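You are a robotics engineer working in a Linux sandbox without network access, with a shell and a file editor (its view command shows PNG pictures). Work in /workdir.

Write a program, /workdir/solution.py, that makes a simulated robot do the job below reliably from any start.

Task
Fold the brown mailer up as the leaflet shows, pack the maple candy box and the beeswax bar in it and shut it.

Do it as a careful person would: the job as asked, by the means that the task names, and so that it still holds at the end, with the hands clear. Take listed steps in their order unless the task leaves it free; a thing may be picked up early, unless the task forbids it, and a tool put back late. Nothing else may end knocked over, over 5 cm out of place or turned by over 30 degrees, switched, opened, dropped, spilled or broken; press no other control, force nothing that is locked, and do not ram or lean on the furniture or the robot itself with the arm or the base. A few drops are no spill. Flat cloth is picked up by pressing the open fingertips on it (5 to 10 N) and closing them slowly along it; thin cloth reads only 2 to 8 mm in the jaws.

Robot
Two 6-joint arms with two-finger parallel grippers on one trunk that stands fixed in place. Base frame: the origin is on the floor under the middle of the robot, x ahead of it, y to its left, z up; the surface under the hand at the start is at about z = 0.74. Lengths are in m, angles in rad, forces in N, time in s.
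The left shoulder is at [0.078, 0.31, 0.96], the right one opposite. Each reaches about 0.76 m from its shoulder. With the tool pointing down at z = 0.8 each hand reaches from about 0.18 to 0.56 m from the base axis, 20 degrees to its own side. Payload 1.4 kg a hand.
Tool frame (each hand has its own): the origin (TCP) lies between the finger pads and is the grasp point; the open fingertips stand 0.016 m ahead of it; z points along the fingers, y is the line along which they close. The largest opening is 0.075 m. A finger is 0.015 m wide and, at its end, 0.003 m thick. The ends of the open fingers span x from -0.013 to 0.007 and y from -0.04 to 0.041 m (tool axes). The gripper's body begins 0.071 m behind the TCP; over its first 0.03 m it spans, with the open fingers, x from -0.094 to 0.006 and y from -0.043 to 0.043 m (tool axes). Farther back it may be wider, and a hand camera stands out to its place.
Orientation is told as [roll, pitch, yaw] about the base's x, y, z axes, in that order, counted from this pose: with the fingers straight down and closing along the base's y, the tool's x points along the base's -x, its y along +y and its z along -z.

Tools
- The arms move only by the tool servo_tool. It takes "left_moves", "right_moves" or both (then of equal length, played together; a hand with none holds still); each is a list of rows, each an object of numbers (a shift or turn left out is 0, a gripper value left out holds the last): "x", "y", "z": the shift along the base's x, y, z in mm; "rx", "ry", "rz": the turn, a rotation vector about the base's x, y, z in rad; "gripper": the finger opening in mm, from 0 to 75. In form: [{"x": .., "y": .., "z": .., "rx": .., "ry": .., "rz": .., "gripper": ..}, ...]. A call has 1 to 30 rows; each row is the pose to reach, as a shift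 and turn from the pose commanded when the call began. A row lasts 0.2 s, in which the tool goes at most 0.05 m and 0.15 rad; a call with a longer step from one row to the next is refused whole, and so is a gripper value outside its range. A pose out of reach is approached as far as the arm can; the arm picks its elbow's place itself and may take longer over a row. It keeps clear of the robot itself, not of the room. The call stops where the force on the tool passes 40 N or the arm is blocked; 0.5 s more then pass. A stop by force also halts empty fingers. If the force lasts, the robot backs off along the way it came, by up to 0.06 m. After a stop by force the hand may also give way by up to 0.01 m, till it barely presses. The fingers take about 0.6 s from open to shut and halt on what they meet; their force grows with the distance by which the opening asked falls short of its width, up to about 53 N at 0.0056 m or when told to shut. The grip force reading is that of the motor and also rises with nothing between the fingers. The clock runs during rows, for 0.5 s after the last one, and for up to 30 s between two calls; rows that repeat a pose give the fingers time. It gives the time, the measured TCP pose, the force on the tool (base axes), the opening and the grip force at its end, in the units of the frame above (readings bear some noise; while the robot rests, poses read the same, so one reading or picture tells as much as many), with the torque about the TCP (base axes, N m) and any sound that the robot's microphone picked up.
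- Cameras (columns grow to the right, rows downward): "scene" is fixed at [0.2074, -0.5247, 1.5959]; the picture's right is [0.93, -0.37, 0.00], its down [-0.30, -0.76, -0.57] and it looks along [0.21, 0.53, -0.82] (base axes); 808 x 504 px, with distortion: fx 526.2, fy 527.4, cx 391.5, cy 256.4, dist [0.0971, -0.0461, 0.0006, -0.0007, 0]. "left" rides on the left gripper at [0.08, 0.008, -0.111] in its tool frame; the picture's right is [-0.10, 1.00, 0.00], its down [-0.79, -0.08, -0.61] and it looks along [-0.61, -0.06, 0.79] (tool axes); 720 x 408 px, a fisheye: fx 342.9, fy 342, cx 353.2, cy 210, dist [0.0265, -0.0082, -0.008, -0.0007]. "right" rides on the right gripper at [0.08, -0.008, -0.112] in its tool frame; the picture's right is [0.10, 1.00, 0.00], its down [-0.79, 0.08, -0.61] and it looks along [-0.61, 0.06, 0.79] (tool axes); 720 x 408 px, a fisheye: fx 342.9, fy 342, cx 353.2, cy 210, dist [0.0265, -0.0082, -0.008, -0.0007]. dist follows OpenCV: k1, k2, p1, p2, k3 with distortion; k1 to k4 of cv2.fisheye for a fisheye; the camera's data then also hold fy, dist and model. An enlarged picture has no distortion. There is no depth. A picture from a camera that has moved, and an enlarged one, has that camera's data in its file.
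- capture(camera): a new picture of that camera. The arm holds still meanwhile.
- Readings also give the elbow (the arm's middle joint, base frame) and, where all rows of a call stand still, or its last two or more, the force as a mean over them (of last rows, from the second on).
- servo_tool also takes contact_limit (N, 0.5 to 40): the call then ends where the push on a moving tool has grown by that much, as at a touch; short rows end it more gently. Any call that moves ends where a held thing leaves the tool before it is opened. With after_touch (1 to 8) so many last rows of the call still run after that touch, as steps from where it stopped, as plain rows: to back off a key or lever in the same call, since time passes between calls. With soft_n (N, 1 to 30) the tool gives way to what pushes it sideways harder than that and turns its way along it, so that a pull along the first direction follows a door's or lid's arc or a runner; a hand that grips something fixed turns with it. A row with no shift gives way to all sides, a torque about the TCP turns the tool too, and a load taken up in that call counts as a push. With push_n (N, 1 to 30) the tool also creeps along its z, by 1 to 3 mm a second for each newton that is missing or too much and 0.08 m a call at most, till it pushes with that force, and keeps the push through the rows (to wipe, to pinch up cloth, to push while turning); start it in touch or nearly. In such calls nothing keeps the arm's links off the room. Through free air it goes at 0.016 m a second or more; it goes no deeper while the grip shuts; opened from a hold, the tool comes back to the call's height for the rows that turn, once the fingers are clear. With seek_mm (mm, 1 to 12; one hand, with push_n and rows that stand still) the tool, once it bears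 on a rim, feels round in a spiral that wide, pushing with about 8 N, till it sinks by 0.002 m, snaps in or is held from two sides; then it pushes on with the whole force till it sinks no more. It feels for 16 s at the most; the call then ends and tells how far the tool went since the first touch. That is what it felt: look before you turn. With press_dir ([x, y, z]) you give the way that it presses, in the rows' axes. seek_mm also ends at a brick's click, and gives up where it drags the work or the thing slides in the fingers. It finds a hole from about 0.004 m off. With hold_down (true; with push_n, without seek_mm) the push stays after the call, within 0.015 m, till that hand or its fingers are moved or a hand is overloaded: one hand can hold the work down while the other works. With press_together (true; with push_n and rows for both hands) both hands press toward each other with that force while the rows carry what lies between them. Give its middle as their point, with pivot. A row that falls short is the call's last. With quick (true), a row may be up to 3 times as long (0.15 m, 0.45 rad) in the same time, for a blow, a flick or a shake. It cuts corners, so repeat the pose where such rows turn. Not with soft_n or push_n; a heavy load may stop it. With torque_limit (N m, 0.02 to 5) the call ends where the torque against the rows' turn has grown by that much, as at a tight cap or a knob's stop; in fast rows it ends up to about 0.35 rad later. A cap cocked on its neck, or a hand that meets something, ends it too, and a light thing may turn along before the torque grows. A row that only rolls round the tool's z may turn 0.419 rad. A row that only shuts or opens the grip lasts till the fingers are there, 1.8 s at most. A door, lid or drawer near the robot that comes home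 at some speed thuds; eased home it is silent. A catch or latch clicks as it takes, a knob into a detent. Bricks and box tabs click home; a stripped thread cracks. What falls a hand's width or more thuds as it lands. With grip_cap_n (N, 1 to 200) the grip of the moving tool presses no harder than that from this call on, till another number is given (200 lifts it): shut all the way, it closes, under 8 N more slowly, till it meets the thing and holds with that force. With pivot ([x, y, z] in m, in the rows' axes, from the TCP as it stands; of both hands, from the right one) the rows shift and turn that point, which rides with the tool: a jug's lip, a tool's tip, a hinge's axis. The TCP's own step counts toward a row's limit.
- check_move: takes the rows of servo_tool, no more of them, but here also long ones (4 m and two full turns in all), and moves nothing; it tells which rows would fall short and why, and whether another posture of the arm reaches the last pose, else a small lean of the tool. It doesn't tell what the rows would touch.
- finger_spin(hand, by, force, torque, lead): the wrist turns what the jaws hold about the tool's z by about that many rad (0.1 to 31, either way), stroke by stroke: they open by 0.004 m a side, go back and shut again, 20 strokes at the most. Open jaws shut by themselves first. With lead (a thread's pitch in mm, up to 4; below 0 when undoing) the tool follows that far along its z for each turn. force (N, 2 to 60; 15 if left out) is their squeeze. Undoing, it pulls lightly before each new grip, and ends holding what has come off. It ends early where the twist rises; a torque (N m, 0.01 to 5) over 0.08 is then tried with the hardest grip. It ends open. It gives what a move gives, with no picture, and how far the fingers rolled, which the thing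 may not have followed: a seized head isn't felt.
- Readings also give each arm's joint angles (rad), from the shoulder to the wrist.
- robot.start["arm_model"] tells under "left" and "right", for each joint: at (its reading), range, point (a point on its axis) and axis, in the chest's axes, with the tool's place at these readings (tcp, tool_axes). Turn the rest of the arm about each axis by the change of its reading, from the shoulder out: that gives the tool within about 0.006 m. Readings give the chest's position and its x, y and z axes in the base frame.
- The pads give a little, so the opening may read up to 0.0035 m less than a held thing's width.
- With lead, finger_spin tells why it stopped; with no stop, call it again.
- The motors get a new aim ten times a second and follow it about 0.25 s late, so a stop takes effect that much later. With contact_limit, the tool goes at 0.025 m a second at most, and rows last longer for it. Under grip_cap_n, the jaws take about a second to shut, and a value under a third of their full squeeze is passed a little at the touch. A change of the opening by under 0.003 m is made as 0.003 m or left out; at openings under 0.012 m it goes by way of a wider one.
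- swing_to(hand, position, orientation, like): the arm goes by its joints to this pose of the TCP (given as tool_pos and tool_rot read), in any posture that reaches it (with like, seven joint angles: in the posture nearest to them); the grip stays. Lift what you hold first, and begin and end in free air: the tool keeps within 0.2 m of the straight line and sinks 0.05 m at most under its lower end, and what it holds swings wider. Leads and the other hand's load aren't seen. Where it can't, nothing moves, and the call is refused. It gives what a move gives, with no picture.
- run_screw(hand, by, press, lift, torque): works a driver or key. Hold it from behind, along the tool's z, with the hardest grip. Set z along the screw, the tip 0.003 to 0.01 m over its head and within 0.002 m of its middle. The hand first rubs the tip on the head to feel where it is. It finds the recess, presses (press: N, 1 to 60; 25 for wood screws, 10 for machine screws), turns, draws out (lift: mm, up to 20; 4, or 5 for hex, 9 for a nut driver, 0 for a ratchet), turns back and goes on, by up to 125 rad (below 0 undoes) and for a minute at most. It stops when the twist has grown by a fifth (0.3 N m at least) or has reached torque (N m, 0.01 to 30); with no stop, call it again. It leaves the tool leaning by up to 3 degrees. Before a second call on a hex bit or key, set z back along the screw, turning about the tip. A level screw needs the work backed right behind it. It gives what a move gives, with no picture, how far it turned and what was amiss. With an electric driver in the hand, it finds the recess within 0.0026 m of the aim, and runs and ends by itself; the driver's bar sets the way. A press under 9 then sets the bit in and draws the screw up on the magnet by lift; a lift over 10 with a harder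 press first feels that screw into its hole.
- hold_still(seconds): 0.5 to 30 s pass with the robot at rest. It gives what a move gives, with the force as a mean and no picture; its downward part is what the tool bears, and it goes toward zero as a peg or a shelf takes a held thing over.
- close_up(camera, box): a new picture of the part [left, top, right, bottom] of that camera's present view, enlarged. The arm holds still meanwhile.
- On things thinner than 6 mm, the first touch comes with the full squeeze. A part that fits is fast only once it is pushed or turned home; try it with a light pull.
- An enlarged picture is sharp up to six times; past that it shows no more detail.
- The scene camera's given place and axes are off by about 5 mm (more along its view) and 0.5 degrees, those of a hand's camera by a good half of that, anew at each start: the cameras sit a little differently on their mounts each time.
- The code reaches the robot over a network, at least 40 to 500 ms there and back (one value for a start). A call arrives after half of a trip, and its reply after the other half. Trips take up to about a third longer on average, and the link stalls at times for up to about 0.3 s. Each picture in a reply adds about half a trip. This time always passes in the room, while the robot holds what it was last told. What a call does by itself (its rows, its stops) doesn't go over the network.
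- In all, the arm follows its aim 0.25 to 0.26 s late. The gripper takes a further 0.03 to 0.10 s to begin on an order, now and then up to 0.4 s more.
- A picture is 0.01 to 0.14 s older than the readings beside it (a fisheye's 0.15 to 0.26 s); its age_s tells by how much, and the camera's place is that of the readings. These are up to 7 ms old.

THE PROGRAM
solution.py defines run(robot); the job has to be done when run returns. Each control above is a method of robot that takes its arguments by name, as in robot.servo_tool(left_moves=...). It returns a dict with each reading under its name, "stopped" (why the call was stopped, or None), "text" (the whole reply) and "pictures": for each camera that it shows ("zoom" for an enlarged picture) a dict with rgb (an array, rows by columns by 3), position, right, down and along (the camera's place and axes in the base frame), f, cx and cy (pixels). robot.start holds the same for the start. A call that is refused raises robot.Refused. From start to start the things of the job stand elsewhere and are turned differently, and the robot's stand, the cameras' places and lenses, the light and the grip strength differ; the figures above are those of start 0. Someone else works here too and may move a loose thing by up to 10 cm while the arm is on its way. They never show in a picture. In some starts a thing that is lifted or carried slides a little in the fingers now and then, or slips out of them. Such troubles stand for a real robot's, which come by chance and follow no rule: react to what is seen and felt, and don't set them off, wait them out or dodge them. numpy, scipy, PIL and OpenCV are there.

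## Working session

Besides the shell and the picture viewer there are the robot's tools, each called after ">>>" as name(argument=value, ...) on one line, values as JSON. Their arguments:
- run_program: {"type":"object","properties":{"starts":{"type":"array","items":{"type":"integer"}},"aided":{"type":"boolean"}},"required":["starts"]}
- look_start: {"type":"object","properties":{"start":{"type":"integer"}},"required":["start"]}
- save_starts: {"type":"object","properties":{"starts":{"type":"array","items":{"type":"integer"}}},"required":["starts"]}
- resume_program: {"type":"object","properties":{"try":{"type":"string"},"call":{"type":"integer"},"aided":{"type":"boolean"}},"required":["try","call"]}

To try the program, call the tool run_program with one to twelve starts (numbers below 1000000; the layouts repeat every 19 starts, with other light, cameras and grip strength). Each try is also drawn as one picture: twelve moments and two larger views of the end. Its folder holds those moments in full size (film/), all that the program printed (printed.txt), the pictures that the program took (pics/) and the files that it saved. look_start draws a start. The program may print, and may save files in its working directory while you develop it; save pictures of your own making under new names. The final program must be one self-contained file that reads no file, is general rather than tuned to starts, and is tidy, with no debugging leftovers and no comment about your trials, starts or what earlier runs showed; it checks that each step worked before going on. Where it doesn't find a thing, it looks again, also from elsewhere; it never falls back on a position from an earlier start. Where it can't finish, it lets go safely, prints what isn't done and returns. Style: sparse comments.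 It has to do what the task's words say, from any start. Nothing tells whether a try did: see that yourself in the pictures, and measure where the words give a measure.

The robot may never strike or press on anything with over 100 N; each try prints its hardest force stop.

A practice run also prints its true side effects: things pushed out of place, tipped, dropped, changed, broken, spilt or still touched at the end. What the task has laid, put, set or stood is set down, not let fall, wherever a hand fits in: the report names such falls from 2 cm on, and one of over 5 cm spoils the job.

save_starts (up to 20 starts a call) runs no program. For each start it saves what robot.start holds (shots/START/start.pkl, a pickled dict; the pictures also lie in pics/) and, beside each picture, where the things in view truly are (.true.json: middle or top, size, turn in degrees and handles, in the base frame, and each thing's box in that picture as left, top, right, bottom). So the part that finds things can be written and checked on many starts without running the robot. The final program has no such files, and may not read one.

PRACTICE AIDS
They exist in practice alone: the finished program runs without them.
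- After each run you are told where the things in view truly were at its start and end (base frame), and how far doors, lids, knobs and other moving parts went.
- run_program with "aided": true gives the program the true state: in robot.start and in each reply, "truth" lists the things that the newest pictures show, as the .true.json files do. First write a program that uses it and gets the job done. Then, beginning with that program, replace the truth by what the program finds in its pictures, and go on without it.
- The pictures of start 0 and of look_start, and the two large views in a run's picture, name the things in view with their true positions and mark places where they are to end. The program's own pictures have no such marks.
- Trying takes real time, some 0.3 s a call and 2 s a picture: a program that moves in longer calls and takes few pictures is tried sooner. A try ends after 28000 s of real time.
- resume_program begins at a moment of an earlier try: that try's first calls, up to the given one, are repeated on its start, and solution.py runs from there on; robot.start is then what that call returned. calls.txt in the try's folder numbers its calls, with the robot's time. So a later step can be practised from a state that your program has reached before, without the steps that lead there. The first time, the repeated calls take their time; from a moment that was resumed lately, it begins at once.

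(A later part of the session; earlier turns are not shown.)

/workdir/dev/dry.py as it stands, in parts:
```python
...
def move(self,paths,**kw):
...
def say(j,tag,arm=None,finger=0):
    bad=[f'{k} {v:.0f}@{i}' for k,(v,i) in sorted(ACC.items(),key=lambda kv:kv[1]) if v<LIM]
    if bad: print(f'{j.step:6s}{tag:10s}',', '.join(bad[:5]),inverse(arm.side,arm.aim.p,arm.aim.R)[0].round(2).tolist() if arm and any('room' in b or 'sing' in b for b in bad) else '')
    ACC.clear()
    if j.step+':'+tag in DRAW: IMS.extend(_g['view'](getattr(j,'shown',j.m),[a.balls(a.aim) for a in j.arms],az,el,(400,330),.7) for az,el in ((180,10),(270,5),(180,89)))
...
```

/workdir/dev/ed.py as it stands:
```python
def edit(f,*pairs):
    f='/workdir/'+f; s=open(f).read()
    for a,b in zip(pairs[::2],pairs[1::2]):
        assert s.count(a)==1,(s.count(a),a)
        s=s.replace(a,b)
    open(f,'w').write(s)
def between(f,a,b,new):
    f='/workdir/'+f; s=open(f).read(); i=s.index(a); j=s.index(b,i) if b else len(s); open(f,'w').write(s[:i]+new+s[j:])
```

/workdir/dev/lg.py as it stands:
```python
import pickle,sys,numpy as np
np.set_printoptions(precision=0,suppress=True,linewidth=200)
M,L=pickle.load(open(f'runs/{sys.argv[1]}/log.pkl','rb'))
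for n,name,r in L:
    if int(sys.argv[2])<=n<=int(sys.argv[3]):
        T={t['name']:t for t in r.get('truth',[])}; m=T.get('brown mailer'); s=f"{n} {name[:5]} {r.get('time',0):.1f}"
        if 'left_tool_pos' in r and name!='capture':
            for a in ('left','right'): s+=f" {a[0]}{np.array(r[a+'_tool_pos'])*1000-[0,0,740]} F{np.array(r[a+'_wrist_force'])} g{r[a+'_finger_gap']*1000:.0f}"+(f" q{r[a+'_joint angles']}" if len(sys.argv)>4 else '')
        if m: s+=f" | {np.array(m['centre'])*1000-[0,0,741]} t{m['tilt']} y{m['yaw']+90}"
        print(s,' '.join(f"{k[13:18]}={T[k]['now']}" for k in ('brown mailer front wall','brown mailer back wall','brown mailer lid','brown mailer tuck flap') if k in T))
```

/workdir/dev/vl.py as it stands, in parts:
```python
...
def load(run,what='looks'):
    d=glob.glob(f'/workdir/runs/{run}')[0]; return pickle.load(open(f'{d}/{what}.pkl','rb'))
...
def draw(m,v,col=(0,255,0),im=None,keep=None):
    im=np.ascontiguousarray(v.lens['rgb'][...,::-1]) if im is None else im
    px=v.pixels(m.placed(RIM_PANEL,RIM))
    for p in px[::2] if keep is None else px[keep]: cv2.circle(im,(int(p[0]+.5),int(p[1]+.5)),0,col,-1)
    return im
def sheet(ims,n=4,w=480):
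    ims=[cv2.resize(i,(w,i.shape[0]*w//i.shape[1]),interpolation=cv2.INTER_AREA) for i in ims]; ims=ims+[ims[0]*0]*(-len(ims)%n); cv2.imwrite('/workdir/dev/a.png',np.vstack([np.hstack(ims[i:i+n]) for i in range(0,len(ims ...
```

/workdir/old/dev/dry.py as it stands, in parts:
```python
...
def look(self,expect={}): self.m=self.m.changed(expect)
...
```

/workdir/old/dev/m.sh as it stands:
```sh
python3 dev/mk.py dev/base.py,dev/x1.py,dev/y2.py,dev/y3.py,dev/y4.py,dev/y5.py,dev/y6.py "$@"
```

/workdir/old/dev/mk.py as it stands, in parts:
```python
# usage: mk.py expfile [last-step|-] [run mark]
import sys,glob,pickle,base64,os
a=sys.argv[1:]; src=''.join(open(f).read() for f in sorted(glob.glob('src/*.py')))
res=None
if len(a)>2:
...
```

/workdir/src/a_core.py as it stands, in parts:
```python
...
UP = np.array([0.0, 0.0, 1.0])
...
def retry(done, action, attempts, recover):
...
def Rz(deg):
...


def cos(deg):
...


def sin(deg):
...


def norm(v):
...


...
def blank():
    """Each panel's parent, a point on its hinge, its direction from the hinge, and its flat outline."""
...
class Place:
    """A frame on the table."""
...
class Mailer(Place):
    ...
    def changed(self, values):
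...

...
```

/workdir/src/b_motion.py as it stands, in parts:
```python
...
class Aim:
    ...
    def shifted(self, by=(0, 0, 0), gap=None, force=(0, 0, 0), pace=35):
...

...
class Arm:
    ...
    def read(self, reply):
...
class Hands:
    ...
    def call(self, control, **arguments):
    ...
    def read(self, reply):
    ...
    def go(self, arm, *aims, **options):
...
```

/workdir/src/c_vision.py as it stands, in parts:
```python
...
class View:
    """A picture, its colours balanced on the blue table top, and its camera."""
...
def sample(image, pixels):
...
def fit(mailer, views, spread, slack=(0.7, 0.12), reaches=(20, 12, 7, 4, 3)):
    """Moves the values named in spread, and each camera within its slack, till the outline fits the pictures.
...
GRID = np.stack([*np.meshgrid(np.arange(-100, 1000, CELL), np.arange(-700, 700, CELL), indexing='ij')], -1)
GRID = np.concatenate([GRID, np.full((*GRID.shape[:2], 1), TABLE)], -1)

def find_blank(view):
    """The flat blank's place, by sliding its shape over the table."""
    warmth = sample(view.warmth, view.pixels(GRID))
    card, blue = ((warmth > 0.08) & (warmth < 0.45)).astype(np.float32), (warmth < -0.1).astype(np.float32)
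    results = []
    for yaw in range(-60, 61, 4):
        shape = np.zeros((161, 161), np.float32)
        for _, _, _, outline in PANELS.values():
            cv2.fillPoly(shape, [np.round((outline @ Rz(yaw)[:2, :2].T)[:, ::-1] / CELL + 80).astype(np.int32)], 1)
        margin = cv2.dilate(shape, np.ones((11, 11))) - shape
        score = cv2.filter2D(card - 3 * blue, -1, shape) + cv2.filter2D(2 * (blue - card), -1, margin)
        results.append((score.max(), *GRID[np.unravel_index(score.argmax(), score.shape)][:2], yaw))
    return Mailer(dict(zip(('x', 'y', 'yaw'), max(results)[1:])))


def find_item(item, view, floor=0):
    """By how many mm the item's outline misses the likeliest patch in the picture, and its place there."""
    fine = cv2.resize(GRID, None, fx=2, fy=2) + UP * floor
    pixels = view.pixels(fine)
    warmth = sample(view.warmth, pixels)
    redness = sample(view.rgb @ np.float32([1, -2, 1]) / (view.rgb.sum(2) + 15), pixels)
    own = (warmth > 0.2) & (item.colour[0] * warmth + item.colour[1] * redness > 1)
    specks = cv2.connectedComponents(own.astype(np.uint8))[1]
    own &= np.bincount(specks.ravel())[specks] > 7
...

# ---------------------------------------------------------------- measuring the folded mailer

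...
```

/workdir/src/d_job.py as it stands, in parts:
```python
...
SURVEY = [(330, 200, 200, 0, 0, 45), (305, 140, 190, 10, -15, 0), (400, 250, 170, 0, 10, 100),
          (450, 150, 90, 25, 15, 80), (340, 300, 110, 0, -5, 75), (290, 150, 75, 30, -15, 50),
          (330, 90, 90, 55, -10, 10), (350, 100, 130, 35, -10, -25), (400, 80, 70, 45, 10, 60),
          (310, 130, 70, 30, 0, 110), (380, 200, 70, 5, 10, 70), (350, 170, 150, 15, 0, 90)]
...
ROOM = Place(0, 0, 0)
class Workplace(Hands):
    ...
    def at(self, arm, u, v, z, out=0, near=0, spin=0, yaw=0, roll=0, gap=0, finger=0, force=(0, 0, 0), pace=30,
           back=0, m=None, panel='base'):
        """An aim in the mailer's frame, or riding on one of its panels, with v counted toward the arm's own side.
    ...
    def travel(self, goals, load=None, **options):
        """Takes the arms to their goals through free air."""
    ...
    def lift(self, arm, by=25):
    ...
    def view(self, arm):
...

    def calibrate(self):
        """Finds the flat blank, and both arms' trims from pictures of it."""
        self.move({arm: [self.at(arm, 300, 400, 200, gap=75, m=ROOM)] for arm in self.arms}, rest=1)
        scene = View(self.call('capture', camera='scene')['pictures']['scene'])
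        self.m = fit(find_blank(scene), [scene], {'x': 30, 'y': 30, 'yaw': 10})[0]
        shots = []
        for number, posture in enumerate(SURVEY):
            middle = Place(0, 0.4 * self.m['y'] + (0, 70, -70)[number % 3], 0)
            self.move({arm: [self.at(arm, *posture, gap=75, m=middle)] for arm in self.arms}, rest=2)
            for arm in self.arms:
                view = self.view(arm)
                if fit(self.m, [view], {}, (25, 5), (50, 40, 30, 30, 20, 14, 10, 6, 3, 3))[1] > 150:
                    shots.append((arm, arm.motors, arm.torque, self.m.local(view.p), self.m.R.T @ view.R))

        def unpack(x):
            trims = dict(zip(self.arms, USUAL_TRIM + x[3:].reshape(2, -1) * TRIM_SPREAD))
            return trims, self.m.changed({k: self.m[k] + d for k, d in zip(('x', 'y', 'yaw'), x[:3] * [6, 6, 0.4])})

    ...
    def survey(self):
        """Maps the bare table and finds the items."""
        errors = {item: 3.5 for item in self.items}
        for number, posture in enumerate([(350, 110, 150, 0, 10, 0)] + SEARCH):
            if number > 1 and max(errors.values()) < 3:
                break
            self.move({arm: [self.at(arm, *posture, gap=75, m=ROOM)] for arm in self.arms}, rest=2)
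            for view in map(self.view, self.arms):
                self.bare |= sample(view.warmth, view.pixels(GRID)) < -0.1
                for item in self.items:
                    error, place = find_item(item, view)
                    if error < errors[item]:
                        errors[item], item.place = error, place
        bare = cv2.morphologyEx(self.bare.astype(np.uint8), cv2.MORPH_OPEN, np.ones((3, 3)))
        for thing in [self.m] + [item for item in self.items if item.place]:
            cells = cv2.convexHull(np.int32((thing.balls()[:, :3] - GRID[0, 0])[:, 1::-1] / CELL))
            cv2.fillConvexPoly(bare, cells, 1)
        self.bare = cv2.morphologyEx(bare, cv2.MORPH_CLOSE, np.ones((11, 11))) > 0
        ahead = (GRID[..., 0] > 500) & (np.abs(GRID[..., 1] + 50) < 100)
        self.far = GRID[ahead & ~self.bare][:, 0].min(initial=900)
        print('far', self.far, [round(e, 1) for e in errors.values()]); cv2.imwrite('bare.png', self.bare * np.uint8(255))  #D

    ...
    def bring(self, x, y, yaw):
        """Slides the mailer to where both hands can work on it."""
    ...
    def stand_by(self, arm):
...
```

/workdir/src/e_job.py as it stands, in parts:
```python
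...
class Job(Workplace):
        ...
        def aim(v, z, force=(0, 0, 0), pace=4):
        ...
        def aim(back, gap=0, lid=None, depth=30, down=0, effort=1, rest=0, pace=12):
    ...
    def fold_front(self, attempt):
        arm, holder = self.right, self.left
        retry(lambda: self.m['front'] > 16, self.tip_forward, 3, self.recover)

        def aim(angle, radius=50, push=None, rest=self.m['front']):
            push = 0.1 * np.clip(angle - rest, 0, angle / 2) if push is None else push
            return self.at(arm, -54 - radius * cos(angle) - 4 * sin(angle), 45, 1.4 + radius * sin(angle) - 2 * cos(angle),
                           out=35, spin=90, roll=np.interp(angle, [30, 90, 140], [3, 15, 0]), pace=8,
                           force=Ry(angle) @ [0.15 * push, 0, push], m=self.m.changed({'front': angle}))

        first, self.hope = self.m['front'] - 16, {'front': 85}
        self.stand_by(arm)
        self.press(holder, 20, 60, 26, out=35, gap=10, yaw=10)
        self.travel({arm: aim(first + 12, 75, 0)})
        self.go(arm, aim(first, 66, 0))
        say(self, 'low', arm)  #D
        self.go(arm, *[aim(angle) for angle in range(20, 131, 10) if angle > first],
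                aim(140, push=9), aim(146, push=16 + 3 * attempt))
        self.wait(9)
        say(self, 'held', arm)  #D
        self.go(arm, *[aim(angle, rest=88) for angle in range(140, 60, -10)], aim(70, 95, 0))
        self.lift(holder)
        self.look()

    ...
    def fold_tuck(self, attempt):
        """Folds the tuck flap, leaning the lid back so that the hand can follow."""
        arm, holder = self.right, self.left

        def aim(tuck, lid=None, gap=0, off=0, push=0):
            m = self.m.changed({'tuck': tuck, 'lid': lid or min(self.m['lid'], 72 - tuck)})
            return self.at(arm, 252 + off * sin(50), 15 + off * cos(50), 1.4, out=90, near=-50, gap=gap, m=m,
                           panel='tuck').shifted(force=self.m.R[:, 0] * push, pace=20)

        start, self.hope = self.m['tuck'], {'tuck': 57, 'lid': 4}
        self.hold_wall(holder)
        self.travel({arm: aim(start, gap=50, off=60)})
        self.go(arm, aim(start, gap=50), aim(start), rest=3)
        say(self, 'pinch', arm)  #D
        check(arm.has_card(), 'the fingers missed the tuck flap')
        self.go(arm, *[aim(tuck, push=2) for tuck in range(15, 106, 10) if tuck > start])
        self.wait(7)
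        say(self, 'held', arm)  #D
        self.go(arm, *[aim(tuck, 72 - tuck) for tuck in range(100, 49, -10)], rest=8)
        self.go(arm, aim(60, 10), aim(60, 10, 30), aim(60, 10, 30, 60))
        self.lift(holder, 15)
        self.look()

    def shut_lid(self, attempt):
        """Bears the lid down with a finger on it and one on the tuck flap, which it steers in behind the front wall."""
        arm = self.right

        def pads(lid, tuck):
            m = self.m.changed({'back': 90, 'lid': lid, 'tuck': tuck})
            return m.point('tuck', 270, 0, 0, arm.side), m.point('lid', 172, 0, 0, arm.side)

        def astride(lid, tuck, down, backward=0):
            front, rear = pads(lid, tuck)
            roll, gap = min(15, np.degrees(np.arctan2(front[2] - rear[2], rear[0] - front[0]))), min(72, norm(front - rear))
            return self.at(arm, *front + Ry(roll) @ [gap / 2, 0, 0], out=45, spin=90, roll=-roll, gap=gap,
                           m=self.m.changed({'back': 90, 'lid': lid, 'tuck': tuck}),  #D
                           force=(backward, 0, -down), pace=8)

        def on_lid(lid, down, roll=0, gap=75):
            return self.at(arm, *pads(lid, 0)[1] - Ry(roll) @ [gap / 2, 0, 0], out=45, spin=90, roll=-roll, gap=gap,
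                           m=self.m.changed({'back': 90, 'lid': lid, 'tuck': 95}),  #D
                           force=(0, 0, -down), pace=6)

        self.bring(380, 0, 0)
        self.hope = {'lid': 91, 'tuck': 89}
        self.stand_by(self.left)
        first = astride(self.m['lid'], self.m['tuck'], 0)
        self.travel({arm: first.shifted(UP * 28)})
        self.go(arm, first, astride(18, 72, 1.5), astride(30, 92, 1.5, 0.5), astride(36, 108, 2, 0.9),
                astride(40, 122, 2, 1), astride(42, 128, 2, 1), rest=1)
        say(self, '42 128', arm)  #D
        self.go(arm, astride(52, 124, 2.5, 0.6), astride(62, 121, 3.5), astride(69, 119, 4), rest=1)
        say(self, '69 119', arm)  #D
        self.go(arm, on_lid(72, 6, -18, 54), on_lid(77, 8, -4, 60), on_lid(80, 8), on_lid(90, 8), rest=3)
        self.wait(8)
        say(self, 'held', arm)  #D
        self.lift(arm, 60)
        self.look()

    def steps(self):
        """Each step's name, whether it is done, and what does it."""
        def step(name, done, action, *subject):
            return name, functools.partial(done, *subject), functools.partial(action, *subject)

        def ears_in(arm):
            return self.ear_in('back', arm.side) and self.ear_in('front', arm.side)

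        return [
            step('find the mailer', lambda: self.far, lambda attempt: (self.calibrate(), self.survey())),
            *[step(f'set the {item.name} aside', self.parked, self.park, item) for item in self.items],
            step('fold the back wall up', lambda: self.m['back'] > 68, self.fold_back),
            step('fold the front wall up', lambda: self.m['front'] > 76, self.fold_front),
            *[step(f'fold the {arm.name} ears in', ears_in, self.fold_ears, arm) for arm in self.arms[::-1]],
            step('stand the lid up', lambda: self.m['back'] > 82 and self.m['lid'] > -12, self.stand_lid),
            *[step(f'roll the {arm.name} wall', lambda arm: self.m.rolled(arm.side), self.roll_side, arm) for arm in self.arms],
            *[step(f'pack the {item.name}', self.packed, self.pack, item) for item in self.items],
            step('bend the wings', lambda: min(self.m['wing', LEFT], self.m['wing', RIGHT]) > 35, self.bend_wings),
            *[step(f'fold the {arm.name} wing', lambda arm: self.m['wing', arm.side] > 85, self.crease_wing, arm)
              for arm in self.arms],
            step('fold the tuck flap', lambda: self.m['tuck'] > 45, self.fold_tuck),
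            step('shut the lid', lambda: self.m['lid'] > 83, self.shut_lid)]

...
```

```bash
cd /workdir && cat dev/m.sh dev/ed.py dev/s.sh; cat dev/v7.py; cat dev/vl.py; ls runs | tail -20; nproc; free -g
```

```text
python3 dev/mk.py "$@"
def edit(f,*pairs):
    f='/workdir/'+f; s=open(f).read()
    for a,b in zip(pairs[::2],pairs[1::2]):
        assert s.count(a)==1,(s.count(a),a)
        s=s.replace(a,b)
    open(f,'w').write(s)
def between(f,a,b,new):
    f='/workdir/'+f; s=open(f).read(); i=s.index(a); j=s.index(b,i) if b else len(s); open(f,'w').write(s[:i]+new+s[j:])
#!/bin/bash
# short summary of the last multi-start run (or run number $1), extra grep pattern $2
n=${1:-$(ls runs | tail -1 | cut -c1-3)}; date +%T
for d in runs/${n}_*; do echo "--- $d"; grep -E "SAW|TROUBLE|RETRY|FAILED|failed|tight|route|= shut|^real|Gave|!!${2:+|$2}" $d/printed.txt | grep -v "click, click'\]" | cut -c1-170; done
exec(open('/workdir/dev/vl.py').read())
ITEMS=[Item('maple candy box', (92, 54, 18), (0,8)),Item('beeswax bar', (86, 40, 17), (1.8,-2.7))]
def one(run):
    out=run; G={}
    def test(v,items,tag,only=None):
        for it in ITEMS:
            if it.name not in items or only not in (None,it.name[0]): continue
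            p,t,_=items[it.name]; e,pl=find_item(it,v,CARD if tag[:3]=='box' else 0)
            G.setdefault(tag+' '+it.name[0],[]).append(f"{e:.1f}/{min(999,norm((pl.origin-p)[:2])):.0f}/{(pl.yaw-t['yaw']+90)%180-90:.0f}")
    for d in load(run,'views'):
        if d['by']!='pack': test(mkview(d),d['items'],d['by'],{'C':'m','B':'b'}.get(d['step'][-1]))
    for l in load(run):
        if l['step'] in ('packB','wings','wingL','wingR','tuck'):
            vs=[mkview(d) for d in l['views']]; fit(Mailer(l['truth']),vs,{},reaches=(6,4,3))
            for k in (0,1): test(vs[k],l['items'],'box'+'LR'[k])
    return run+''.join(f"\n  {k}: {' '.join(v)}" for k,v in G.items())
from multiprocessing import Pool
for s in Pool(2).map(one,sys.argv[1:]): print(s)
import glob,pickle,sys,time,os,zlib
for f in sorted(glob.glob('/workdir/src/[abc]*.py')): exec(open(f).read())
np.set_printoptions(precision=1, suppress=True, linewidth=200)
def short(k): return k if isinstance(k,str) else 'RL'[k[1]>0]+''.join(w[0] for w in k[0].split())
def mkview(d):
    v=View(dict(d['lens'],rgb=cv2.imdecode(d['jpg'],1)),(d['p'],d['R'])); v.arms=d['arms']; return v
def load(run,what='looks'):
    d=glob.glob(f'/workdir/runs/{run}')[0]; return pickle.load(open(f'{d}/{what}.pkl','rb'))
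def bare(run): return cv2.imread(glob.glob(f'/workdir/runs/{run}')[0]+'/bare.png',0)>0
def draw(m,v,col=(0,255,0),im=None,keep=None):
    im=np.ascontiguousarray(v.lens['rgb'][...,::-1]) if im is None else im
    px=v.pixels(m.placed(RIM_PANEL,RIM))
    for p in px[::2] if keep is None else px[keep]: cv2.circle(im,(int(p[0]+.5),int(p[1]+.5)),0,col,-1)
    return im
def sheet(ims,n=4,w=480):
    ims=[cv2.resize(i,(w,i.shape[0]*w//i.shape[1]),interpolation=cv2.INTER_AREA) for i in ims]; ims=ims+[ims[0]*0]*(-len(ims)%n); cv2.imwrite('/workdir/dev/a.png',np.vstack([np.hstack(ims[i:i+n]) for i in range(0,len(ims),n)]))
083_start4
084_start0
085_start1
085_start3
085_start5
085_start6
085_start8
086_start8
087_start10
087_start11
087_start13
087_start16
087_start5
087_start7
088_start11
088_start12
088_start13
088_start14
088_start15
088_start18
2
               total        used        free      shared  buff/cache   available
Mem:               3           0           3           0           0           3
Swap:              0           0           0
```

```bash
cd /workdir && python3 - <<'E'
exec(open('dev/ed.py').read())
between('src/c_vision.py','def find_item(','# ---------------------------------------------------------------- measuring','''def patches(warmth, likeness):
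    """Places that may be the item: those in its colour, alone and with all that adjoins them on the blue table."""
    blobs = cv2.connectedComponents(np.uint8(warmth > -0.02))[1]
    for level in (1, 0.7):
        own = (warmth > 0.2) & (likeness > level)
        specks = cv2.connectedComponents(np.uint8(own))[1]
        own &= np.bincount(specks.ravel())[specks] > 7
        count, groups = cv2.connectedComponents(cv2.dilate(np.uint8(own), np.ones((33, 33))))
        for patch in (own & (groups == group) for group in range(1, count)):
            if patch.sum() >= 20:
                yield from (shape for shape in (patch, np.isin(blobs, blobs[patch])) if shape.sum() <= 4000)


def find_item(item, view, floor=0):
    """By how many mm the item's outline misses the likeliest patch in the picture, and its place there."""
    fine = cv2.resize(GRID, None, fx=2, fy=2) + UP * floor
    pixels = view.pixels(fine)
    warmth = sample(view.warmth, pixels)
    redness = sample(view.rgb @ np.float32([1, -2, 1]) / (view.rgb.sum(2) + 15), pixels)
    ways = np.array([Rz(angle)[0] for angle in range(0, 360, 10)])
    turned = np.array([item.corners @ Rz(yaw).T for yaw in range(180)])
    results = [(np.inf, 0, 0, 0)]
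    for shape in patches(warmth, item.colour[0] * warmth + item.colour[1] * redness):
        extent, middle = (fine[shape] @ ways.T).max(0), fine[shape].mean(0)
        for _ in range(3):
            rays = middle + turned - view.p
            shadows = view.p + rays * (middle[2] - view.p[2]) / rays[..., 2:]
            misses = extent - (shadows @ ways.T).max(1)
            shifts = misses @ ways * 2 / len(ways)
            errors = np.sqrt(((misses - shifts @ ways.T) ** 2).mean(1))
            middle = middle + shifts[errors.argmin()]
        results.append((errors.min(), *middle[:2], errors.argmin()))
    return min(results)[0], Place(*min(results)[1:])


''')
E
time python3 dev/v7.py 088_start14 088_start11 088_start13 088_start12 087_start10 087_start16 087_start5 087_start7 2>&1 | cut -c1-220
```

```text
088_start14
  survey m: 1.2/3/-1 16.6/18/-22 1.0/3/0 40.8/33/8
  survey b: 7.1/3/3 5.4/3/1 11.4/10/12 1.4/1/-1
  pick m: 1.1/3/0 1.0/3/0
  pick b: 1.7/5/0
  <genexpr> m: 46.2/50/10 7.9/6/-7 28.7/39/-80 inf/394/0 inf/394/0 inf/394/0 45.7/50/70 3.0/6/0
088_start11
  survey m: 7.9/10/-2 1.6/4/0 6.3/7/-5 13.3/9/18
  survey b: 2.0/4/0 7.2/2/6 10.6/12/10 1.8/5/-1
  pick m: 0.8/2/0 1.0/4/0
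  pick b: 2.5/3/0 2.6/2/0
  boxL m: 3.1/2/1 2.8/2/0 3.2/3/0 6.0/2/1 6.1/2/1 8.1/5/4
  boxL b: 1.3/1/-1 1.0/1/0 1.3/1/1 1.3/0/0 1.5/1/0 1.0/0/0
  boxR m: 2.1/2/-1 1.8/2/-1 1.7/0/0 1.6/1/-2 3.0/4/2 3.8/3/3
  boxR b: 1.9/2/-2 1.7/3/-2 1.6/1/0 1.4/2/-1 7.6/6/-14 9.9/7/-17
088_start13
  survey m: 1.1/3/0 22.8/30/-43 1.9/4/-1 42.3/34/-3 1.1/2/0 inf/630/-13
  survey b: 26.3/33/-86 6.2/7/5 inf/451/-56 25.0/35/-86 28.4/981/44 1.0/3/-1
  pick m: 1.1/4/0 1.3/4/-1
  pick b: 2.1/3/-1 2.5/4/-1
  boxL m: 3.5/4/-1 3.9/4/0 3.4/4/1 6.7/2/2 6.7/3/2 8.9/4/5
  boxL b: 0.9/1/0 1.1/1/-2 1.2/1/-2 1.2/1/-1 0.9/1/-3 2.3/2/-4
  boxR m: 2.0/2/0 1.9/1/-1 1.9/1/0 1.8/2/-1 2.2/2/0 2.2/5/1
  boxR b: 0.9/1/-2 1.2/3/-1 1.3/2/-2 1.1/2/-1 4.0/2/-4 8.4/9/-21
088_start12
  survey m: 3.1/1/-1 1.4/4/0 1.4/1/-1 1.2/5/0
  survey b: 5.6/2/0 2.1/2/0 7.7/658/42 1.3/2/0
  pick m: 1.1/1/0 0.5/1/0
  pick b: 2.3/3/0 2.3/3/1
  boxL m: 3.6/3/0 3.3/3/0 6.5/2/0 7.4/2/1 9.1/4/5
  boxL b: 1.1/1/-1 1.2/0/0 1.7/1/-1 1.6/1/-1 1.3/1/0
  boxR m: 1.8/3/1 1.9/1/-1 1.9/1/-1 2.8/2/1 3.1/3/3
  boxR b: 2.5/3/-2 2.1/2/-1 2.1/2/0 7.5/131/15 9.8/7/-16
087_start10
  survey m: 15.6/15/-32 13.8/8/-21 0.8/3/0 3.0/8/0
  survey b: 1.4/2/-1 1.4/1/-1 1.5/1/-1 26.0/542/59
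  pick m: 1.0/2/1 1.0/2/0
  pick b: 1.4/2/-1 2.3/2/0
  boxL m: 3.1/5/0 3.4/6/1 4.1/3/2 3.4/4/2 5.9/3/3
  boxL b: 1.3/1/-3 1.3/1/-3 1.6/1/-5 1.6/1/1 1.3/1/0
  boxR m: 0.9/4/1 1.0/3/1 1.3/3/1 1.2/4/1 1.6/3/3
  boxR b: 1.8/4/-1 2.1/5/-4 2.0/4/-1 3.3/5/-4 5.3/6/-6
087_start16
  survey m: 8.3/4/4 2.5/3/0 1.0/3/1 2.1/3/-1
  survey b: 5.4/1/3 1.6/1/0 1.6/2/1 26.7/33/83
  pick m: 1.4/2/0 1.1/2/1
  pick b: 2.1/3/0 1.5/1/0
  boxL m: 3.6/4/1 3.8/4/1 5.9/2/2 6.3/2/1 9.1/3/6
  boxL b: 1.1/2/-1 1.0/2/-1 1.8/4/-2 1.5/2/1 1.5/2/-1
  boxR m: 1.4/2/0 1.4/2/0 0.8/3/1 2.1/2/0 2.4/2/2
  boxR b: 2.3/3/0 2.4/3/0 2.6/4/0 5.0/1/-3 8.0/5/-14
087_start5
  survey m: 11.0/13/21 16.8/20/51 0.7/2/-1 3.0/4/0
  survey b: 1.0/2/-2 5.6/4/2 1.3/0/-2 6.7/3/-3
  pick m: 0.7/2/0 0.7/2/0
  pick b: 2.3/3/-1 1.6/5/0
  boxL m: 4.0/6/1 3.8/5/1 6.4/3/1 6.3/4/1 8.7/4/4
  boxL b: 2.4/2/-5 2.6/1/-5 1.8/1/-4 2.7/1/-4 2.4/1/-3
  boxR m: 1.2/2/-2 0.7/4/0 1.2/3/-1 0.7/5/2 1.5/4/0
  boxR b: 2.9/4/-2 2.9/5/-4 2.4/3/-3 4.6/2/-4 6.3/8/-14
087_start7
  survey m: 3.5/3/-1 19.2/16/22 1.6/1/-1 2.5/6/0
  survey b: 2.1/1/1 32.9/36/35 2.7/2/1 17.0/20/45
  pick m: 1.2/2/-1 1.2/1/0
  pick b: 2.3/4/0 1.8/2/1
  boxL m: 3.2/4/0 3.2/4/1 5.7/2/1 5.7/1/1 7.3/2/2
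  boxL b: 1.4/1/1 1.5/3/0 1.5/2/0 0.9/2/-1 1.0/2/0
  boxR m: 1.1/1/0 1.3/2/0 1.7/2/0 1.9/3/1 1.8/3/2
  boxR b: 2.1/3/-1 2.4/3/0 2.3/4/0 5.6/2/-4 8.3/5/-15
real	0m15.069s
user	0m27.650s
sys	0m1.346s
```

```bash
cd /workdir && cat runs/088_start18/printed.txt | head -30 | cut -c1-200; ls runs/088_start18 runs/088_start18/pics | head -40
```

```text
   tight right room 11@0 arms 215@0 [0.83, 0.72, 0.93, 1.48, 1.57, 0.04]
   tight left room 8@0 arms 169@0 [0.38, 0.44, 1.51, 1.5, 1.63, 0.41]
   tight right room -44@0 arms 169@0 [0.87, 1.18, 0.24, 1.54, 1.26, 0.84]
   TROUBLE the right arm cannot reach
   tight right room 10@0 arms 214@0 [0.84, 0.72, 0.93, 1.49, 1.57, 0.04]
   tight right room 10@0 arms 213@0 [0.84, 0.72, 0.94, 1.49, 1.57, 0.04]
   RETRY <lambda> 1
   tight right room 11@0 arms 215@0 [0.83, 0.73, 0.93, 1.48, 1.57, 0.04]
   tight left room 8@0 arms 169@0 [0.38, 0.44, 1.51, 1.5, 1.63, 0.41]
   tight right room -44@0 arms 169@0 [0.87, 1.18, 0.24, 1.54, 1.26, 0.84]
   TROUBLE the right arm cannot reach
   tight right room 9@0 arms 215@0 [0.83, 0.73, 0.92, 1.5, 1.57, 0.04]
   tight right room 8@0 arms 216@0 [0.83, 0.73, 0.92, 1.5, 1.56, 0.04]
FAILED cal the right arm cannot reach
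 20    26s failed     | 243,-47,0,-30d,t0 
real 23
                                                                                                                                                                                                        
runs/088_start18:
calls.txt
film
film.png
log.pkl
looks.pkl
pics
printed.txt
solution.py
views.pkl

runs/088_start18/pics:
000_left.json
000_left.png
000_right.json
000_right.png
000_scene.json
000_scene.png
002_scene.json
002_scene.png
004_left.json
004_left.png
005_right.json
005_right.png
014_scene.json
014_scene.png
016_left.json
016_left.png
017_right.json
017_right.png
```

```bash
cd /workdir && sed -i "s/if l\['step'\] in ('packB'/if l['step'] in ('packC','packB'/; s/test(vs\[k\],l\['items'\],'box'+'LR'\[k\])/test(vs[k],l['items'],'box'+'LR'[k],'m' if l['step']=='packC' else None)/" dev/v7.py && python3 dev/v7.py 088_start14 | tail -2
cat > dev/v9.py <<'E'
exec(open('/workdir/dev/vl.py').read())
import json
def pic(path):
    d=json.load(open(path+'.json')); d['rgb']=cv2.imread(path+'.png')[...,::-1].copy(); return d
if __name__=='__main__':
    d=pic('/workdir/runs/088_start18/pics/002_scene'); print({k:v for k,v in d.items() if k!='rgb'})
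    v=View(d); m=find_blank(v); print(m['x'],m['y'],m['yaw']); m2,n=fit(m,[v],{'x':30,'y':30,'yaw':10}); print(m2['x'],m2['y'],m2['yaw'],n)
    w=v.warmth; im=np.zeros(w.shape+(3,),np.uint8); im[(w>.08)&(w<.45)]=(0,128,255); im[w<-.1]=(255,0,0)
    sheet([draw(m2,v),im],2,808)
E
python3 dev/v9.py
```

```text
  boxL m: 4.1/4/0 3.6/3/0 4.1/3/0
  boxR m: 2.8/1/0 2.4/1/-1 2.5/1/0
{'position': [-0.451, -0.8031, 2.2809], 'right': [0.6505, -0.7595, 0.0], 'down': [-0.5889, -0.5044, -0.6315], 'along': [0.4796, 0.4108, -0.7754], 'f': 676.9, 'cx': 391.5, 'cy': 256.4, 'fy': 678.4, 'dist': [0.0971, -0.0461, 0.0006, -0.0007, 0], 'model': 'radial', 'age_s': 0.041}
952.0 488.0 -32
959.3531840032234 488.7922608040237 -32.371331061269245 25
```

View /workdir/dev/a.png

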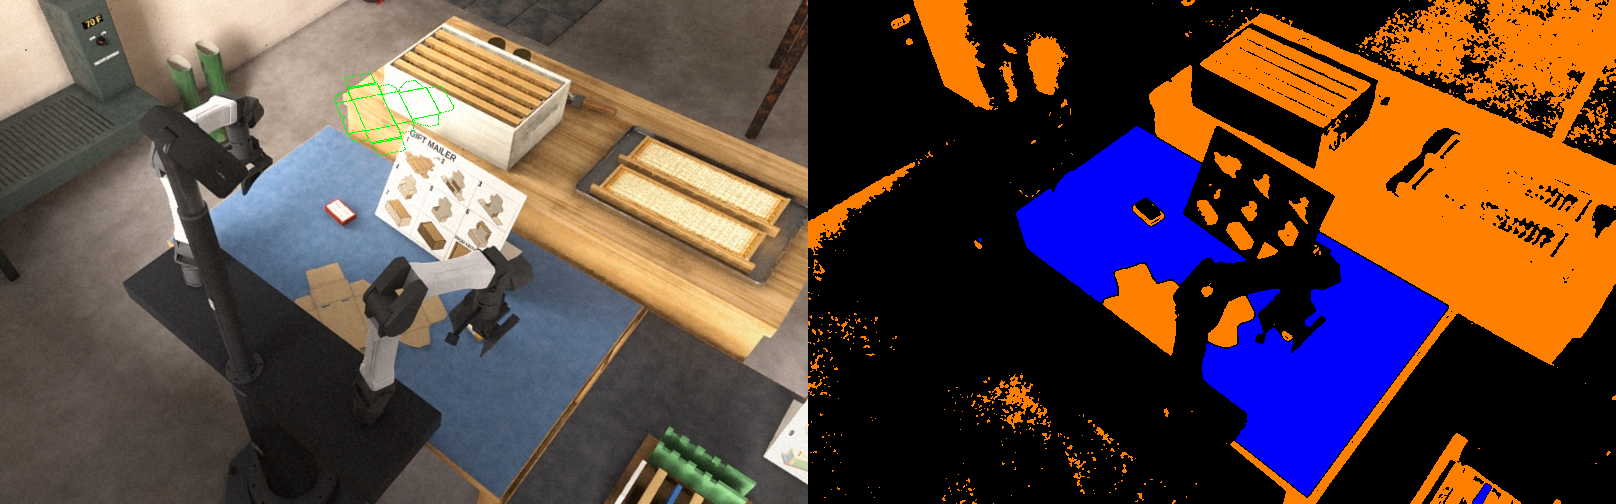

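```bash
cd /workdir && cp -r src old/src_088 && python3 - <<'E'
exec(open('dev/ed.py').read())
edit('src/c_vision.py','''def find_blank(view):
    """The flat blank's place, by sliding its shape over the table."""
    warmth = sample(view.warmth, view.pixels(GRID))
    card, blue = ((warmth > 0.08) & (warmth < 0.45)).astype(np.float32), (warmth < -0.1).astype(np.float32)
''','''def find_blank(views):
    """The flat blank's place, by sliding its shape over the part of the table that is within reach."""
    warmth = np.array([sample(view.warmth, view.pixels(GRID)) for view in views]) * (norm(GRID[..., :2]) < 750)
    card, blue = np.float32((warmth > 0.08) & (warmth < 0.45)).sum(0), np.float32(warmth < -0.1).sum(0)
''')
edit('src/d_job.py','''    def calibrate(self):
        """Finds the flat blank, and both arms' trims from pictures of it."""
        self.move({arm: [self.at(arm, 300, 400, 200, gap=75, m=ROOM)] for arm in self.arms}, rest=1)
        scene = View(self.call('capture', camera='scene')['pictures']['scene'])
        self.m = fit(find_blank(scene), [scene], {'x': 30, 'y': 30, 'yaw': 10})[0]
        shots = []
        for number, posture in enumerate(SURVEY):
            middle = Place(0, 0.4 * self.m['y'] + (0, 70, -70)[number % 3], 0)
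            self.move({arm: [self.at(arm, *posture, gap=75, m=middle)] for arm in self.arms}, rest=2)
''','''    def pose_both(self, *posture, middle=0):
        self.move({arm: [self.at(arm, *posture, gap=75, m=Place(0, middle, 0))] for arm in self.arms}, rest=2)

    def find_mailer(self, attempt):
        self.pose_both(300 + 30 * attempt, 400 + 30 * attempt, 200)
        scene = View(self.call('capture', camera='scene')['pictures']['scene'])
        self.pose_both(330, 200 + 20 * attempt, 200, 0, 0, 70)
        self.m = find_blank([scene, *map(self.view, self.arms)])
        m, count = fit(self.m, [scene], {'x': 30, 'y': 30, 'yaw': 10})
        print('blank', np.array([[each[k] for k in ('x', 'y', 'yaw')] for each in (self.m, m)]).ravel(), count)  #D
        if count > 80:
            self.m = m
        self.calibrate([6, 6, 0.4] if count > 80 else [25, 25, 5])
        self.survey()

    def calibrate(self, spread):
        """Finds both arms' trims, and the blank's place within that spread, from pictures of the flat blank."""
        shots = []
        for number, posture in enumerate(SURVEY):
            self.pose_both(*posture, middle=np.clip(0.4 * self.m['y'], -50, 50) + (0, 70, -70)[number % 3])
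''','x[:3] * [6, 6, 0.4])','x[:3] * spread)',
'''            self.move({arm: [self.at(arm, *posture, gap=75, m=ROOM)] for arm in self.arms}, rest=2)
            for view in map''','''            self.pose_both(*posture)
            for view in map''')
edit('src/e_job.py',"lambda attempt: (self.calibrate(), self.survey()))","self.find_mailer)",
'''        self.go(arm, *[aim(angle, rest=88) for angle in range(140, 60, -10)], aim(70, 95, 0))
        self.lift(holder)
''','''        self.go(arm, *[aim(angle, rest=88).shifted(gap=(140 - angle) / 2, pace=8) for angle in range(140, 60, -10)],
                aim(70, 95, 0).shifted(gap=35))
        self.stand_by(arm)
        self.lift(holder)
''')
E
grep -n "def fold_front" -A22 src/e_job.py | tail -10; python3 dev/lg.py 088_start15 1 400 | grep -n "" | tail -32 | cut -c1-200
```

```text
127-        self.travel({arm: aim(first + 12, 75, 0)})
128-        self.go(arm, aim(first, 66, 0))
129-        say(self, 'low', arm)  #D
130-        self.go(arm, *[aim(angle) for angle in range(20, 131, 10) if angle > first],
131-                aim(140, push=9), aim(146, push=16 + 3 * attempt))
132-        self.wait(9)
133-        say(self, 'held', arm)  #D
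134-        self.go(arm, *[aim(angle, rest=88).shifted(gap=(140 - angle) / 2, pace=8) for angle in range(140, 60, -10)],
135-                aim(70, 95, 0).shifted(gap=35))
136-        self.stand_by(arm)
177:177 servo 443.3 l[493. 230. 152.] F[-2. -1. -1.] g75 r[ 425. -160.  153.] F[0. 0. 1.] g75 | [373.   6.  49.] t56 y-12.0 front=77.6 back =19.327725398395348
178:178 captu 0.0 | [373.   6.  49.] t56 y-12.0 front=77.6
179:179 captu 0.0 | [373.   6.  49.] t56 y-12.0 front=77.6
180:180 servo 453.0 l[394.  86. 300.] F[ 0.  0. -1.] g75 r[ 350. -164.  294.] F[ 0. -2. -0.] g75 | [373.   6.  49.] t56 y-12.0 front=77.6 back =74.2
181:181 captu 0.0 | [373.   6.  49.] t56 y-12.0 front=77.6 back =74.2
182:182 captu 0.0 | [373.   6.  49.] t56 y-12.0 front=77.6 back =19.365212731312344
183:183 servo 457.0 l[466. 153. 154.] F[-3. -0. -0.] g75 r[ 401. -243.  153.] F[-2.  1. -0.] g75 | [373.   6.  49.] t56 y-12.0 front=77.6
184:184 captu 0.0 | [373.   6.  49.] t56 y-12.0 front=77.6
185:185 captu 0.0 | [373.   6.  49.] t56 y-12.0 front=77.6
186:186 servo 464.5 l[466. 154. 154.] F[-0. -0.  0.] g75 r[ 401. -243.  153.] F[-2.  1.  0.] g75 | [373.   6.  49.] t56 y-12.0 front=77.6
187:187 servo 466.4 l[466. 152. 206.] F[ 0.  0. -1.] g75 r[ 401. -243.  153.] F[-2.  1. -0.] g75 | [373.   6.  49.] t56 y-12.0 front=77.6
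188:188 servo 468.7 l[466. 152. 206.] F[0. 0. 0.] g75 r[ 394. -281.  226.] F[-0.  0. -1.] g75 | [373.   6.  49.] t56 y-12.0 front=77.6 back =74.2
189:189 swing 469.6 l[465. 153. 206.] F[-1.  0. -0.] g75 r[ 394. -281.  226.] F[-0.  0. -2.] g75 | [373.   6.  49.] t56 y-12.0 front=77.6 back =74.2
190:190 swing 470.6 l[465. 153. 206.] F[ 0.  0. -2.] g75 r[ 393. -281.  227.] F[ 0.  1. -0.] g75 | [373.   6.  49.] t56 y-12.0 front=77.6 back =74.2
191:191 servo 474.0 l[377. 146. 301.] F[ 1. -1.  1.] g75 r[ 355. -108.  290.] F[-1. -1. -1.] g75 | [373.   6.  49.] t56 y-12.0 front=77.6
192:192 captu 0.0 | [373.   6.  49.] t56 y-12.0 front=77.6
193:193 captu 0.0 | [373.   6.  49.] t56 y-12.0 front=77.6 back =19.327724659986483
194:194 servo 477.9 l[440. 214. 151.] F[-2. -0.  0.] g75 r[ 410. -184.  157.] F[-2.  1. -0.] g75 | [373.   6.  49.] t56 y-12.0 front=77.6
195:195 captu 0.0 | [373.   6.  49.] t56 y-12.0 front=77.6
196:196 captu 0.0 | [373.   6.  49.] t56 y-12.0 front=77.6
197:197 servo 487.1 l[425. 159. 302.] F[-0.  0. -1.] g75 r[378. -88. 293.] F[-1. -3. -1.] g75 | [373.   6.  49.] t56 y-12.0 front=77.6 back =74.2
198:198 captu 0.0 | [373.   6.  49.] t56 y-12.0 front=77.6 back =74.2
199:199 captu 0.0 | [373.   6.  49.] t56 y-12.0 front=77.6 back =19.327725584710276
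200:200 servo 491.2 l[489. 224. 153.] F[-2. -1. -0.] g75 r[ 424. -170.  154.] F[-0.  1.  0.] g75 | [373.   6.  49.] t56 y-12.0 front=77.6
201:201 captu 0.0 | [373.   6.  49.] t56 y-12.0 front=77.6
202:202 captu 0.0 | [373.   6.  49.] t56 y-12.0 front=77.6
203:203 servo 501.2 l[410.  88. 298.] F[-1. -0. -1.] g75 r[ 384. -163.  295.] F[ 1.  1. -1.] g75 | [373.   6.  49.] t56 y-12.0 front=77.6 back =74.2
204:204 captu 0.0 | [373.   6.  49.] t56 y-12.0 front=77.6 back =74.2
205:205 captu 0.0 | [373.   6.  49.] t56 y-12.0 front=77.6 back =19.03231384202985
206:206 servo 505.1 l[478. 158. 153.] F[-2.  1.  0.] g75 r[ 432. -240.  154.] F[-2.  1. -0.] g75 | [373.   6.  49.] t56 y-12.0 front=115.73517846940157
207:207 captu 0.0 | [373.   6.  49.] t56 y-12.0 
208:208 captu 0.0 | [373.   6.  49.] t56 y-12.0 
```

```bash
cd /workdir && python3 - <<'E'
exec(open('dev/ed.py').read())
edit('src/e_job.py',
'''        self.go(arm, *[aim(angle, rest=88).shifted(gap=(140 - angle) / 2, pace=8) for angle in range(140, 60, -10)],
                aim(70, 95, 0).shifted(gap=35))
''','''        self.go(arm, *[aim(angle, rest=88, gap=70 - angle / 2) for angle in range(140, 60, -10)], aim(70, 95, 0, gap=35))
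''',
"def aim(angle, radius=50, push=None, rest=self.m['front']):","def aim(angle, radius=50, push=None, rest=self.m['front'], gap=0):",
"roll=np.interp(angle, [30, 90, 140], [3, 15, 0]), pace=8,","roll=np.interp(angle, [30, 90, 140], [3, 15, 0]), gap=gap, finger=1, pace=8,",
'''            return self.at(arm, 252 + off * sin(50), 15 + off * cos(50), 1.4, out=90, near=-50, gap=gap, m=m,
                           panel='tuck').shifted(force=self.m.R[:, 0] * push, pace=20)
''','''            return self.at(arm, 252 + off * sin(50), 15 + off * cos(50), 1.4, out=90, near=-50, gap=gap, m=m, panel='tuck',
                           roll=min(0, 72 - tuck - m['lid'])).shifted(force=self.m.R[:, 0] * push, pace=20)
''',
'''        self.travel({arm: aim(start, gap=50, off=60)})
        self.go(arm, aim(start, gap=50), aim(start), rest=3)
''','''        self.travel({arm: aim(start, self.m['lid'], 56, 60)})
        self.go(arm, aim(start, self.m['lid'], 56), aim(start), rest=3)
''',
'''        self.bring(380, 0, 0)
        self.hope = {'lid': 91, 'tuck': 89}
        self.stand_by(self.left)
        first = astride(self.m['lid'], self.m['tuck'], 0)
''','''        def behind(u, v=-8, z=18):
            return self.at(holder, u, v, z, out=55, yaw=-3, pace=12)

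        retry(self.tuck_ready, self.fold_tuck, 3, self.recover)
        self.bring(380, 0, 0)
        self.hope = {'lid': 91, 'tuck': 89}
        self.travel({holder: behind(85, 40, 45)})
        self.go(holder, behind(78), behind(63))
        first = astride(self.m['lid'], self.m['tuck'], 0)
''',
'''steers in behind the front wall."""
        arm = self.right
''','''steers in behind the front wall."""
        arm, holder = self.right, self.left
''',
'''        self.lift(arm, 60)
        self.look()
''','''        self.lift(arm, 60)
        self.go(holder, behind(78), behind(85, 60, 60))
        self.look()
''',
'''    def shut_lid(self''','''    def tuck_ready(self):
        return self.m['tuck'] > 45 and self.m['lid'] < 20

    def shut_lid(self''',
"lambda: self.m['tuck'] > 45, self.fold_tuck","self.tuck_ready, self.fold_tuck")
E
cat dev/dry.py | head -70; cat dev/mk.py
```

```text
# dry run of solution.py (dev build): kinematic room, arm-arm room and card room.  S=start when not resumed
import sys,os,json
exec(open('/workdir/solution.py').read())
_p=open('/workdir/dev/plan.py').read().replace("exec(open('/workdir/src/a_core.py').read())",''); _g=dict(globals()); exec(_p,_g)
ACC={}; IMS=[]; DRAW=sys.argv[1:]; LIM=float(os.environ.get('LIM',-2))
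_at=Workplace.at
def at(self,*a,**k):
    x=_at(self,*a,**k); x.m=k.get('m') if isinstance(k.get('m'),Mailer) else None; return x
Workplace.at=at
def move(self,paths,**kw):
    for i in range(max(map(len,paths.values()))):
        goals={a:p[min(i,len(p)-1)] for a,p in paths.items()}
        n=int(max(a.aim.steps_to(g,25,.2) for a,g in goals.items()))+1
        for t in np.arange(1,n+1)/n:
            cur={a:a.aim.toward(goals[a],t) if a in goals else a.aim for a in self.arms}
            for a,g in goals.items():
                c=cur[a]; q,mg=inverse(a.side,c.p,c.R); B=_g['dense'](a.side,q,c.gap,0,20); m=getattr(g,'m',None) or self.m; self.shown=m
                d={'far':590-(lambda b:(b[:,0]+b[:,3])[b[:,2]<1000].max(initial=0))(a.balls(c)),'room':a.room(c)-28,'sing':(min(q[4],np.pi-q[4])-.3)*100,'arms':room_between(a.balls(c),self.other(a).balls(cur[self.other(a)]))-22,'table':(B[:,2]-B[:,3]).min()-740}
                if t==1 or not getattr(g,'m',None): d|={short(k):v for k,v in _g['card_clear'](m,B[:-34]).items()}|{'body/'+short(k):v-5 for k,v in _g['card_clear'](m,a.balls(c)[40:]).items()}
                if 'pa' not in self.step: d|={'item':min(room_between(a.balls(c),it.balls()) for it in self.items)-10}
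                for k,v in d.items():
                    k=a.name[0]+':'+k
                    if v<ACC.get(k,(1e9,))[0]: ACC[k]=(v,i)
        for a,g in goals.items(): a.aim=g; a.p,a.R,a.gap=g.p,g.R,max(g.gap,{'C':54,'B':40}.get(self.step[-1],2))
Job.move=move; Job.settle=lambda s,a:None; Job.wait=lambda s,t:None; Job.view=lambda s,a:None
dev_look=keep=lambda *a:None
def measure(b,h,*a): return b.changed(h),0
NUDGED=set()
def find_item(item,view,floor=0):
    if floor:
        bad=item not in NUDGED; return 1,Place(*job.m.world([-5*bad+2,job.berth(item)-15*bad*np.sign(job.berth(item)),0])[:2],job.m.yaw+10*bad)
    return 1,item.place
_n=Job.nudge; Job.nudge=lambda s,i:(NUDGED.add(i),_n(s,i))
dev_item=lambda *a:None
def say(j,tag,arm=None,finger=0):
    bad=[f'{k} {v:.0f}@{i}' for k,(v,i) in sorted(ACC.items(),key=lambda kv:kv[1]) if v<LIM]
    if bad: print(f'{j.step:6s}{tag:10s}',', '.join(bad[:5]),inverse(arm.side,arm.aim.p,arm.aim.R)[0].round(2).tolist() if arm and any('room' in b or 'sing' in b for b in bad) else '')
    ACC.clear()
    if j.step+':'+tag in DRAW: IMS.extend(_g['view'](getattr(j,'shown',j.m),[a.balls(a.aim) for a in j.arms],az,el,(400,330),.7) for az,el in ((180,10),(270,5),(180,89)))
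class Stub:
    n=0; time=0; T={}
    def __getattr__(s,k): return lambda **kw:{}
if RESUME: job=restored(Stub()); steps=todo(job)
else:
    S=os.environ.get('S','4'); r=Stub(); r.start=pickle.load(open(f'shots/{S}/start.pkl','rb')); job=Job(r); T={}
    for cam in('scene','left','right'):
        d=json.load(open(f'shots/{S}/pics/000_{cam}.true.json')); T|={t['name']:t for t in (d if isinstance(d,list) else d.get('things',d))}
    t=T['brown mailer']; job.m=Mailer(dict(x=t['centre'][0]*1000,y=t['centre'][1]*1000,yaw=t['yaw']+90)); job.far=job.m['x']+325; job.bare=(GRID[...,0]>job.m['x']-170)&(abs(GRID[...,1])<510)
    for it in job.items: t=T[it.name]; it.place=Place(t['centre'][0]*1000,t['centre'][1]*1000,t['yaw'])
    for a in job.arms: a.aim=job.at(a,*SEARCH[0],gap=75,m=ROOM)
    steps=todo(job)[1:]; job.seen=job.m
job.reply={"text":""}
for job.step,step in steps:
    t0=time.time()
    try: step[2](0)
    except Trouble as e: print(job.step,'TROUBLE',e)
    say(job,'end')
if IMS: _g['sheet'](IMS)
# usage: mk.py [last-step|-] [run mark]
import sys,glob,pickle,base64,os
a=sys.argv[1:]; src=''.join(open(f).read() for f in sorted(glob.glob('src/*.py')))
res=None
if len(a)>1:
    d=glob.glob(f'runs/{a[1]}' if '_' in a[1] else f'runs/{a[1]}*')[0]; M,_=pickle.load(open(d+'/log.pkl','rb')); n,s=M[a[2]]; res=(a[2],n,base64.b64encode(s).decode()); print('resume',os.path.basename(d),n)
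src+=open('dev/harness.py').read()+f"\nRESUME={res!r}\nLAST={(a[0] if a and a[0]!='-' else None)!r}\nTRIES={os.environ.get('TRIES',2)}\nTRUTH={os.environ.get('TRUTH',0)}\n"
compile(src,'solution.py','exec'); open('solution.py','w').write(src)
```

```bash
cd /workdir && dev/m.sh - && S=11 LIM=-4 python3 dev/dry.py 2>&1 | grep -E "^(front|ears|tuck|shut)|Error|Trace" | cut -c1-200; cat >> dev/dry.py <<'E'
if os.environ.get('RESHUT'):
    job.seen=job.m=job.m.changed({'lid':54,'tuck':49}); job.step='reshut'; job.shut_lid(1); say(job,'end')
E
RESHUT=1 S=11 LIM=-4 python3 dev/dry.py 2>&1 | grep -E "^reshut|Error|Trace"| cut -c1-200; grep -n -A14 "= tuck" runs/088_start12/printed.txt | cut -c1-180
```

```text
front moved      r:body/Rw -21@5, r:Rw -10@4, r:Rbe -5@3 
front up         r:room -19@9 [0.45, -0.45, 3.01, -0.71, 1.12, -0.27]
front hold       r:room -4@0 [-0.46, 0.67, 1.94, 0.14, 2.05, 0.84]
earsR moved      r:front -5@3 
earsR held front r:Rfe -5@1 
earsL held front l:Lfe -5@1 
tuck  held       r:tuck -9@9, r:lid -8@9 
tuck  end        r:tuck -7@0, r:lid -6@0 
shut  42 128     l:far -21@2 
shut  69 119     r:front -4@2 
shut  end        l:far -14@1, r:body/tuck -14@1, r:tuck -14@1 
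reshutpinch      r:room -93@3 [0.93, 0.23, 2.75, -1.15, 1.77, -1.3]
reshut42 128     l:far -21@2 
reshut69 119     r:front -4@2 
reshutend        l:far -14@1, r:body/tuck -14@1, r:tuck -14@1 
108:366   914s = tuck     | 390,0,0,1d,t0 back=91? lid=4? tuck=55?
109-369   927s 42 128     r [-8.3 -0.3 99.5] e[-4.6 -0.3 -1. ] F[ 0.5 -0.4  1.7] g45 | 405,2,0,0d,t0 lid=55 tuck=108
110-370   929s 69 119     r [-26.7   4.1  60.4] e[-9.2  4.1 -9.2] F[-1.   1.3  5.9] g52 | 410,1,0,0d,t0 front=91 lid=84 tuck=72
111-372   941s held       r [-22.4   5.3  70. ] e[16.   5.3  4.1] F[-2.1  4.6 14.2] g75 | 414,3,0,1d,t0 lid=87 tuck=42
112-   saw shut 21 0 [ 0.1  0.3 -0.1] 
113-   RETRY shut_lid 1
114-382   961s take front l [-32.3  21.6  73.3] e[ 20.9 -23.4  38.9] F[-1.   4.1 16. ] g0 | 431,-16,0,0d,t0 tuck=35
115-   TROUBLE the fingers missed the front wall
116-   saw shut 22 0 [-0.   1.1  0.5] 
117-FAILED shut the fingers missed the front wall
118-393   976s failed     | 431,-16,0,-1d,t0 lid=54? tuck=49
119-real 1118
120-                                                                                                                                                                                
```

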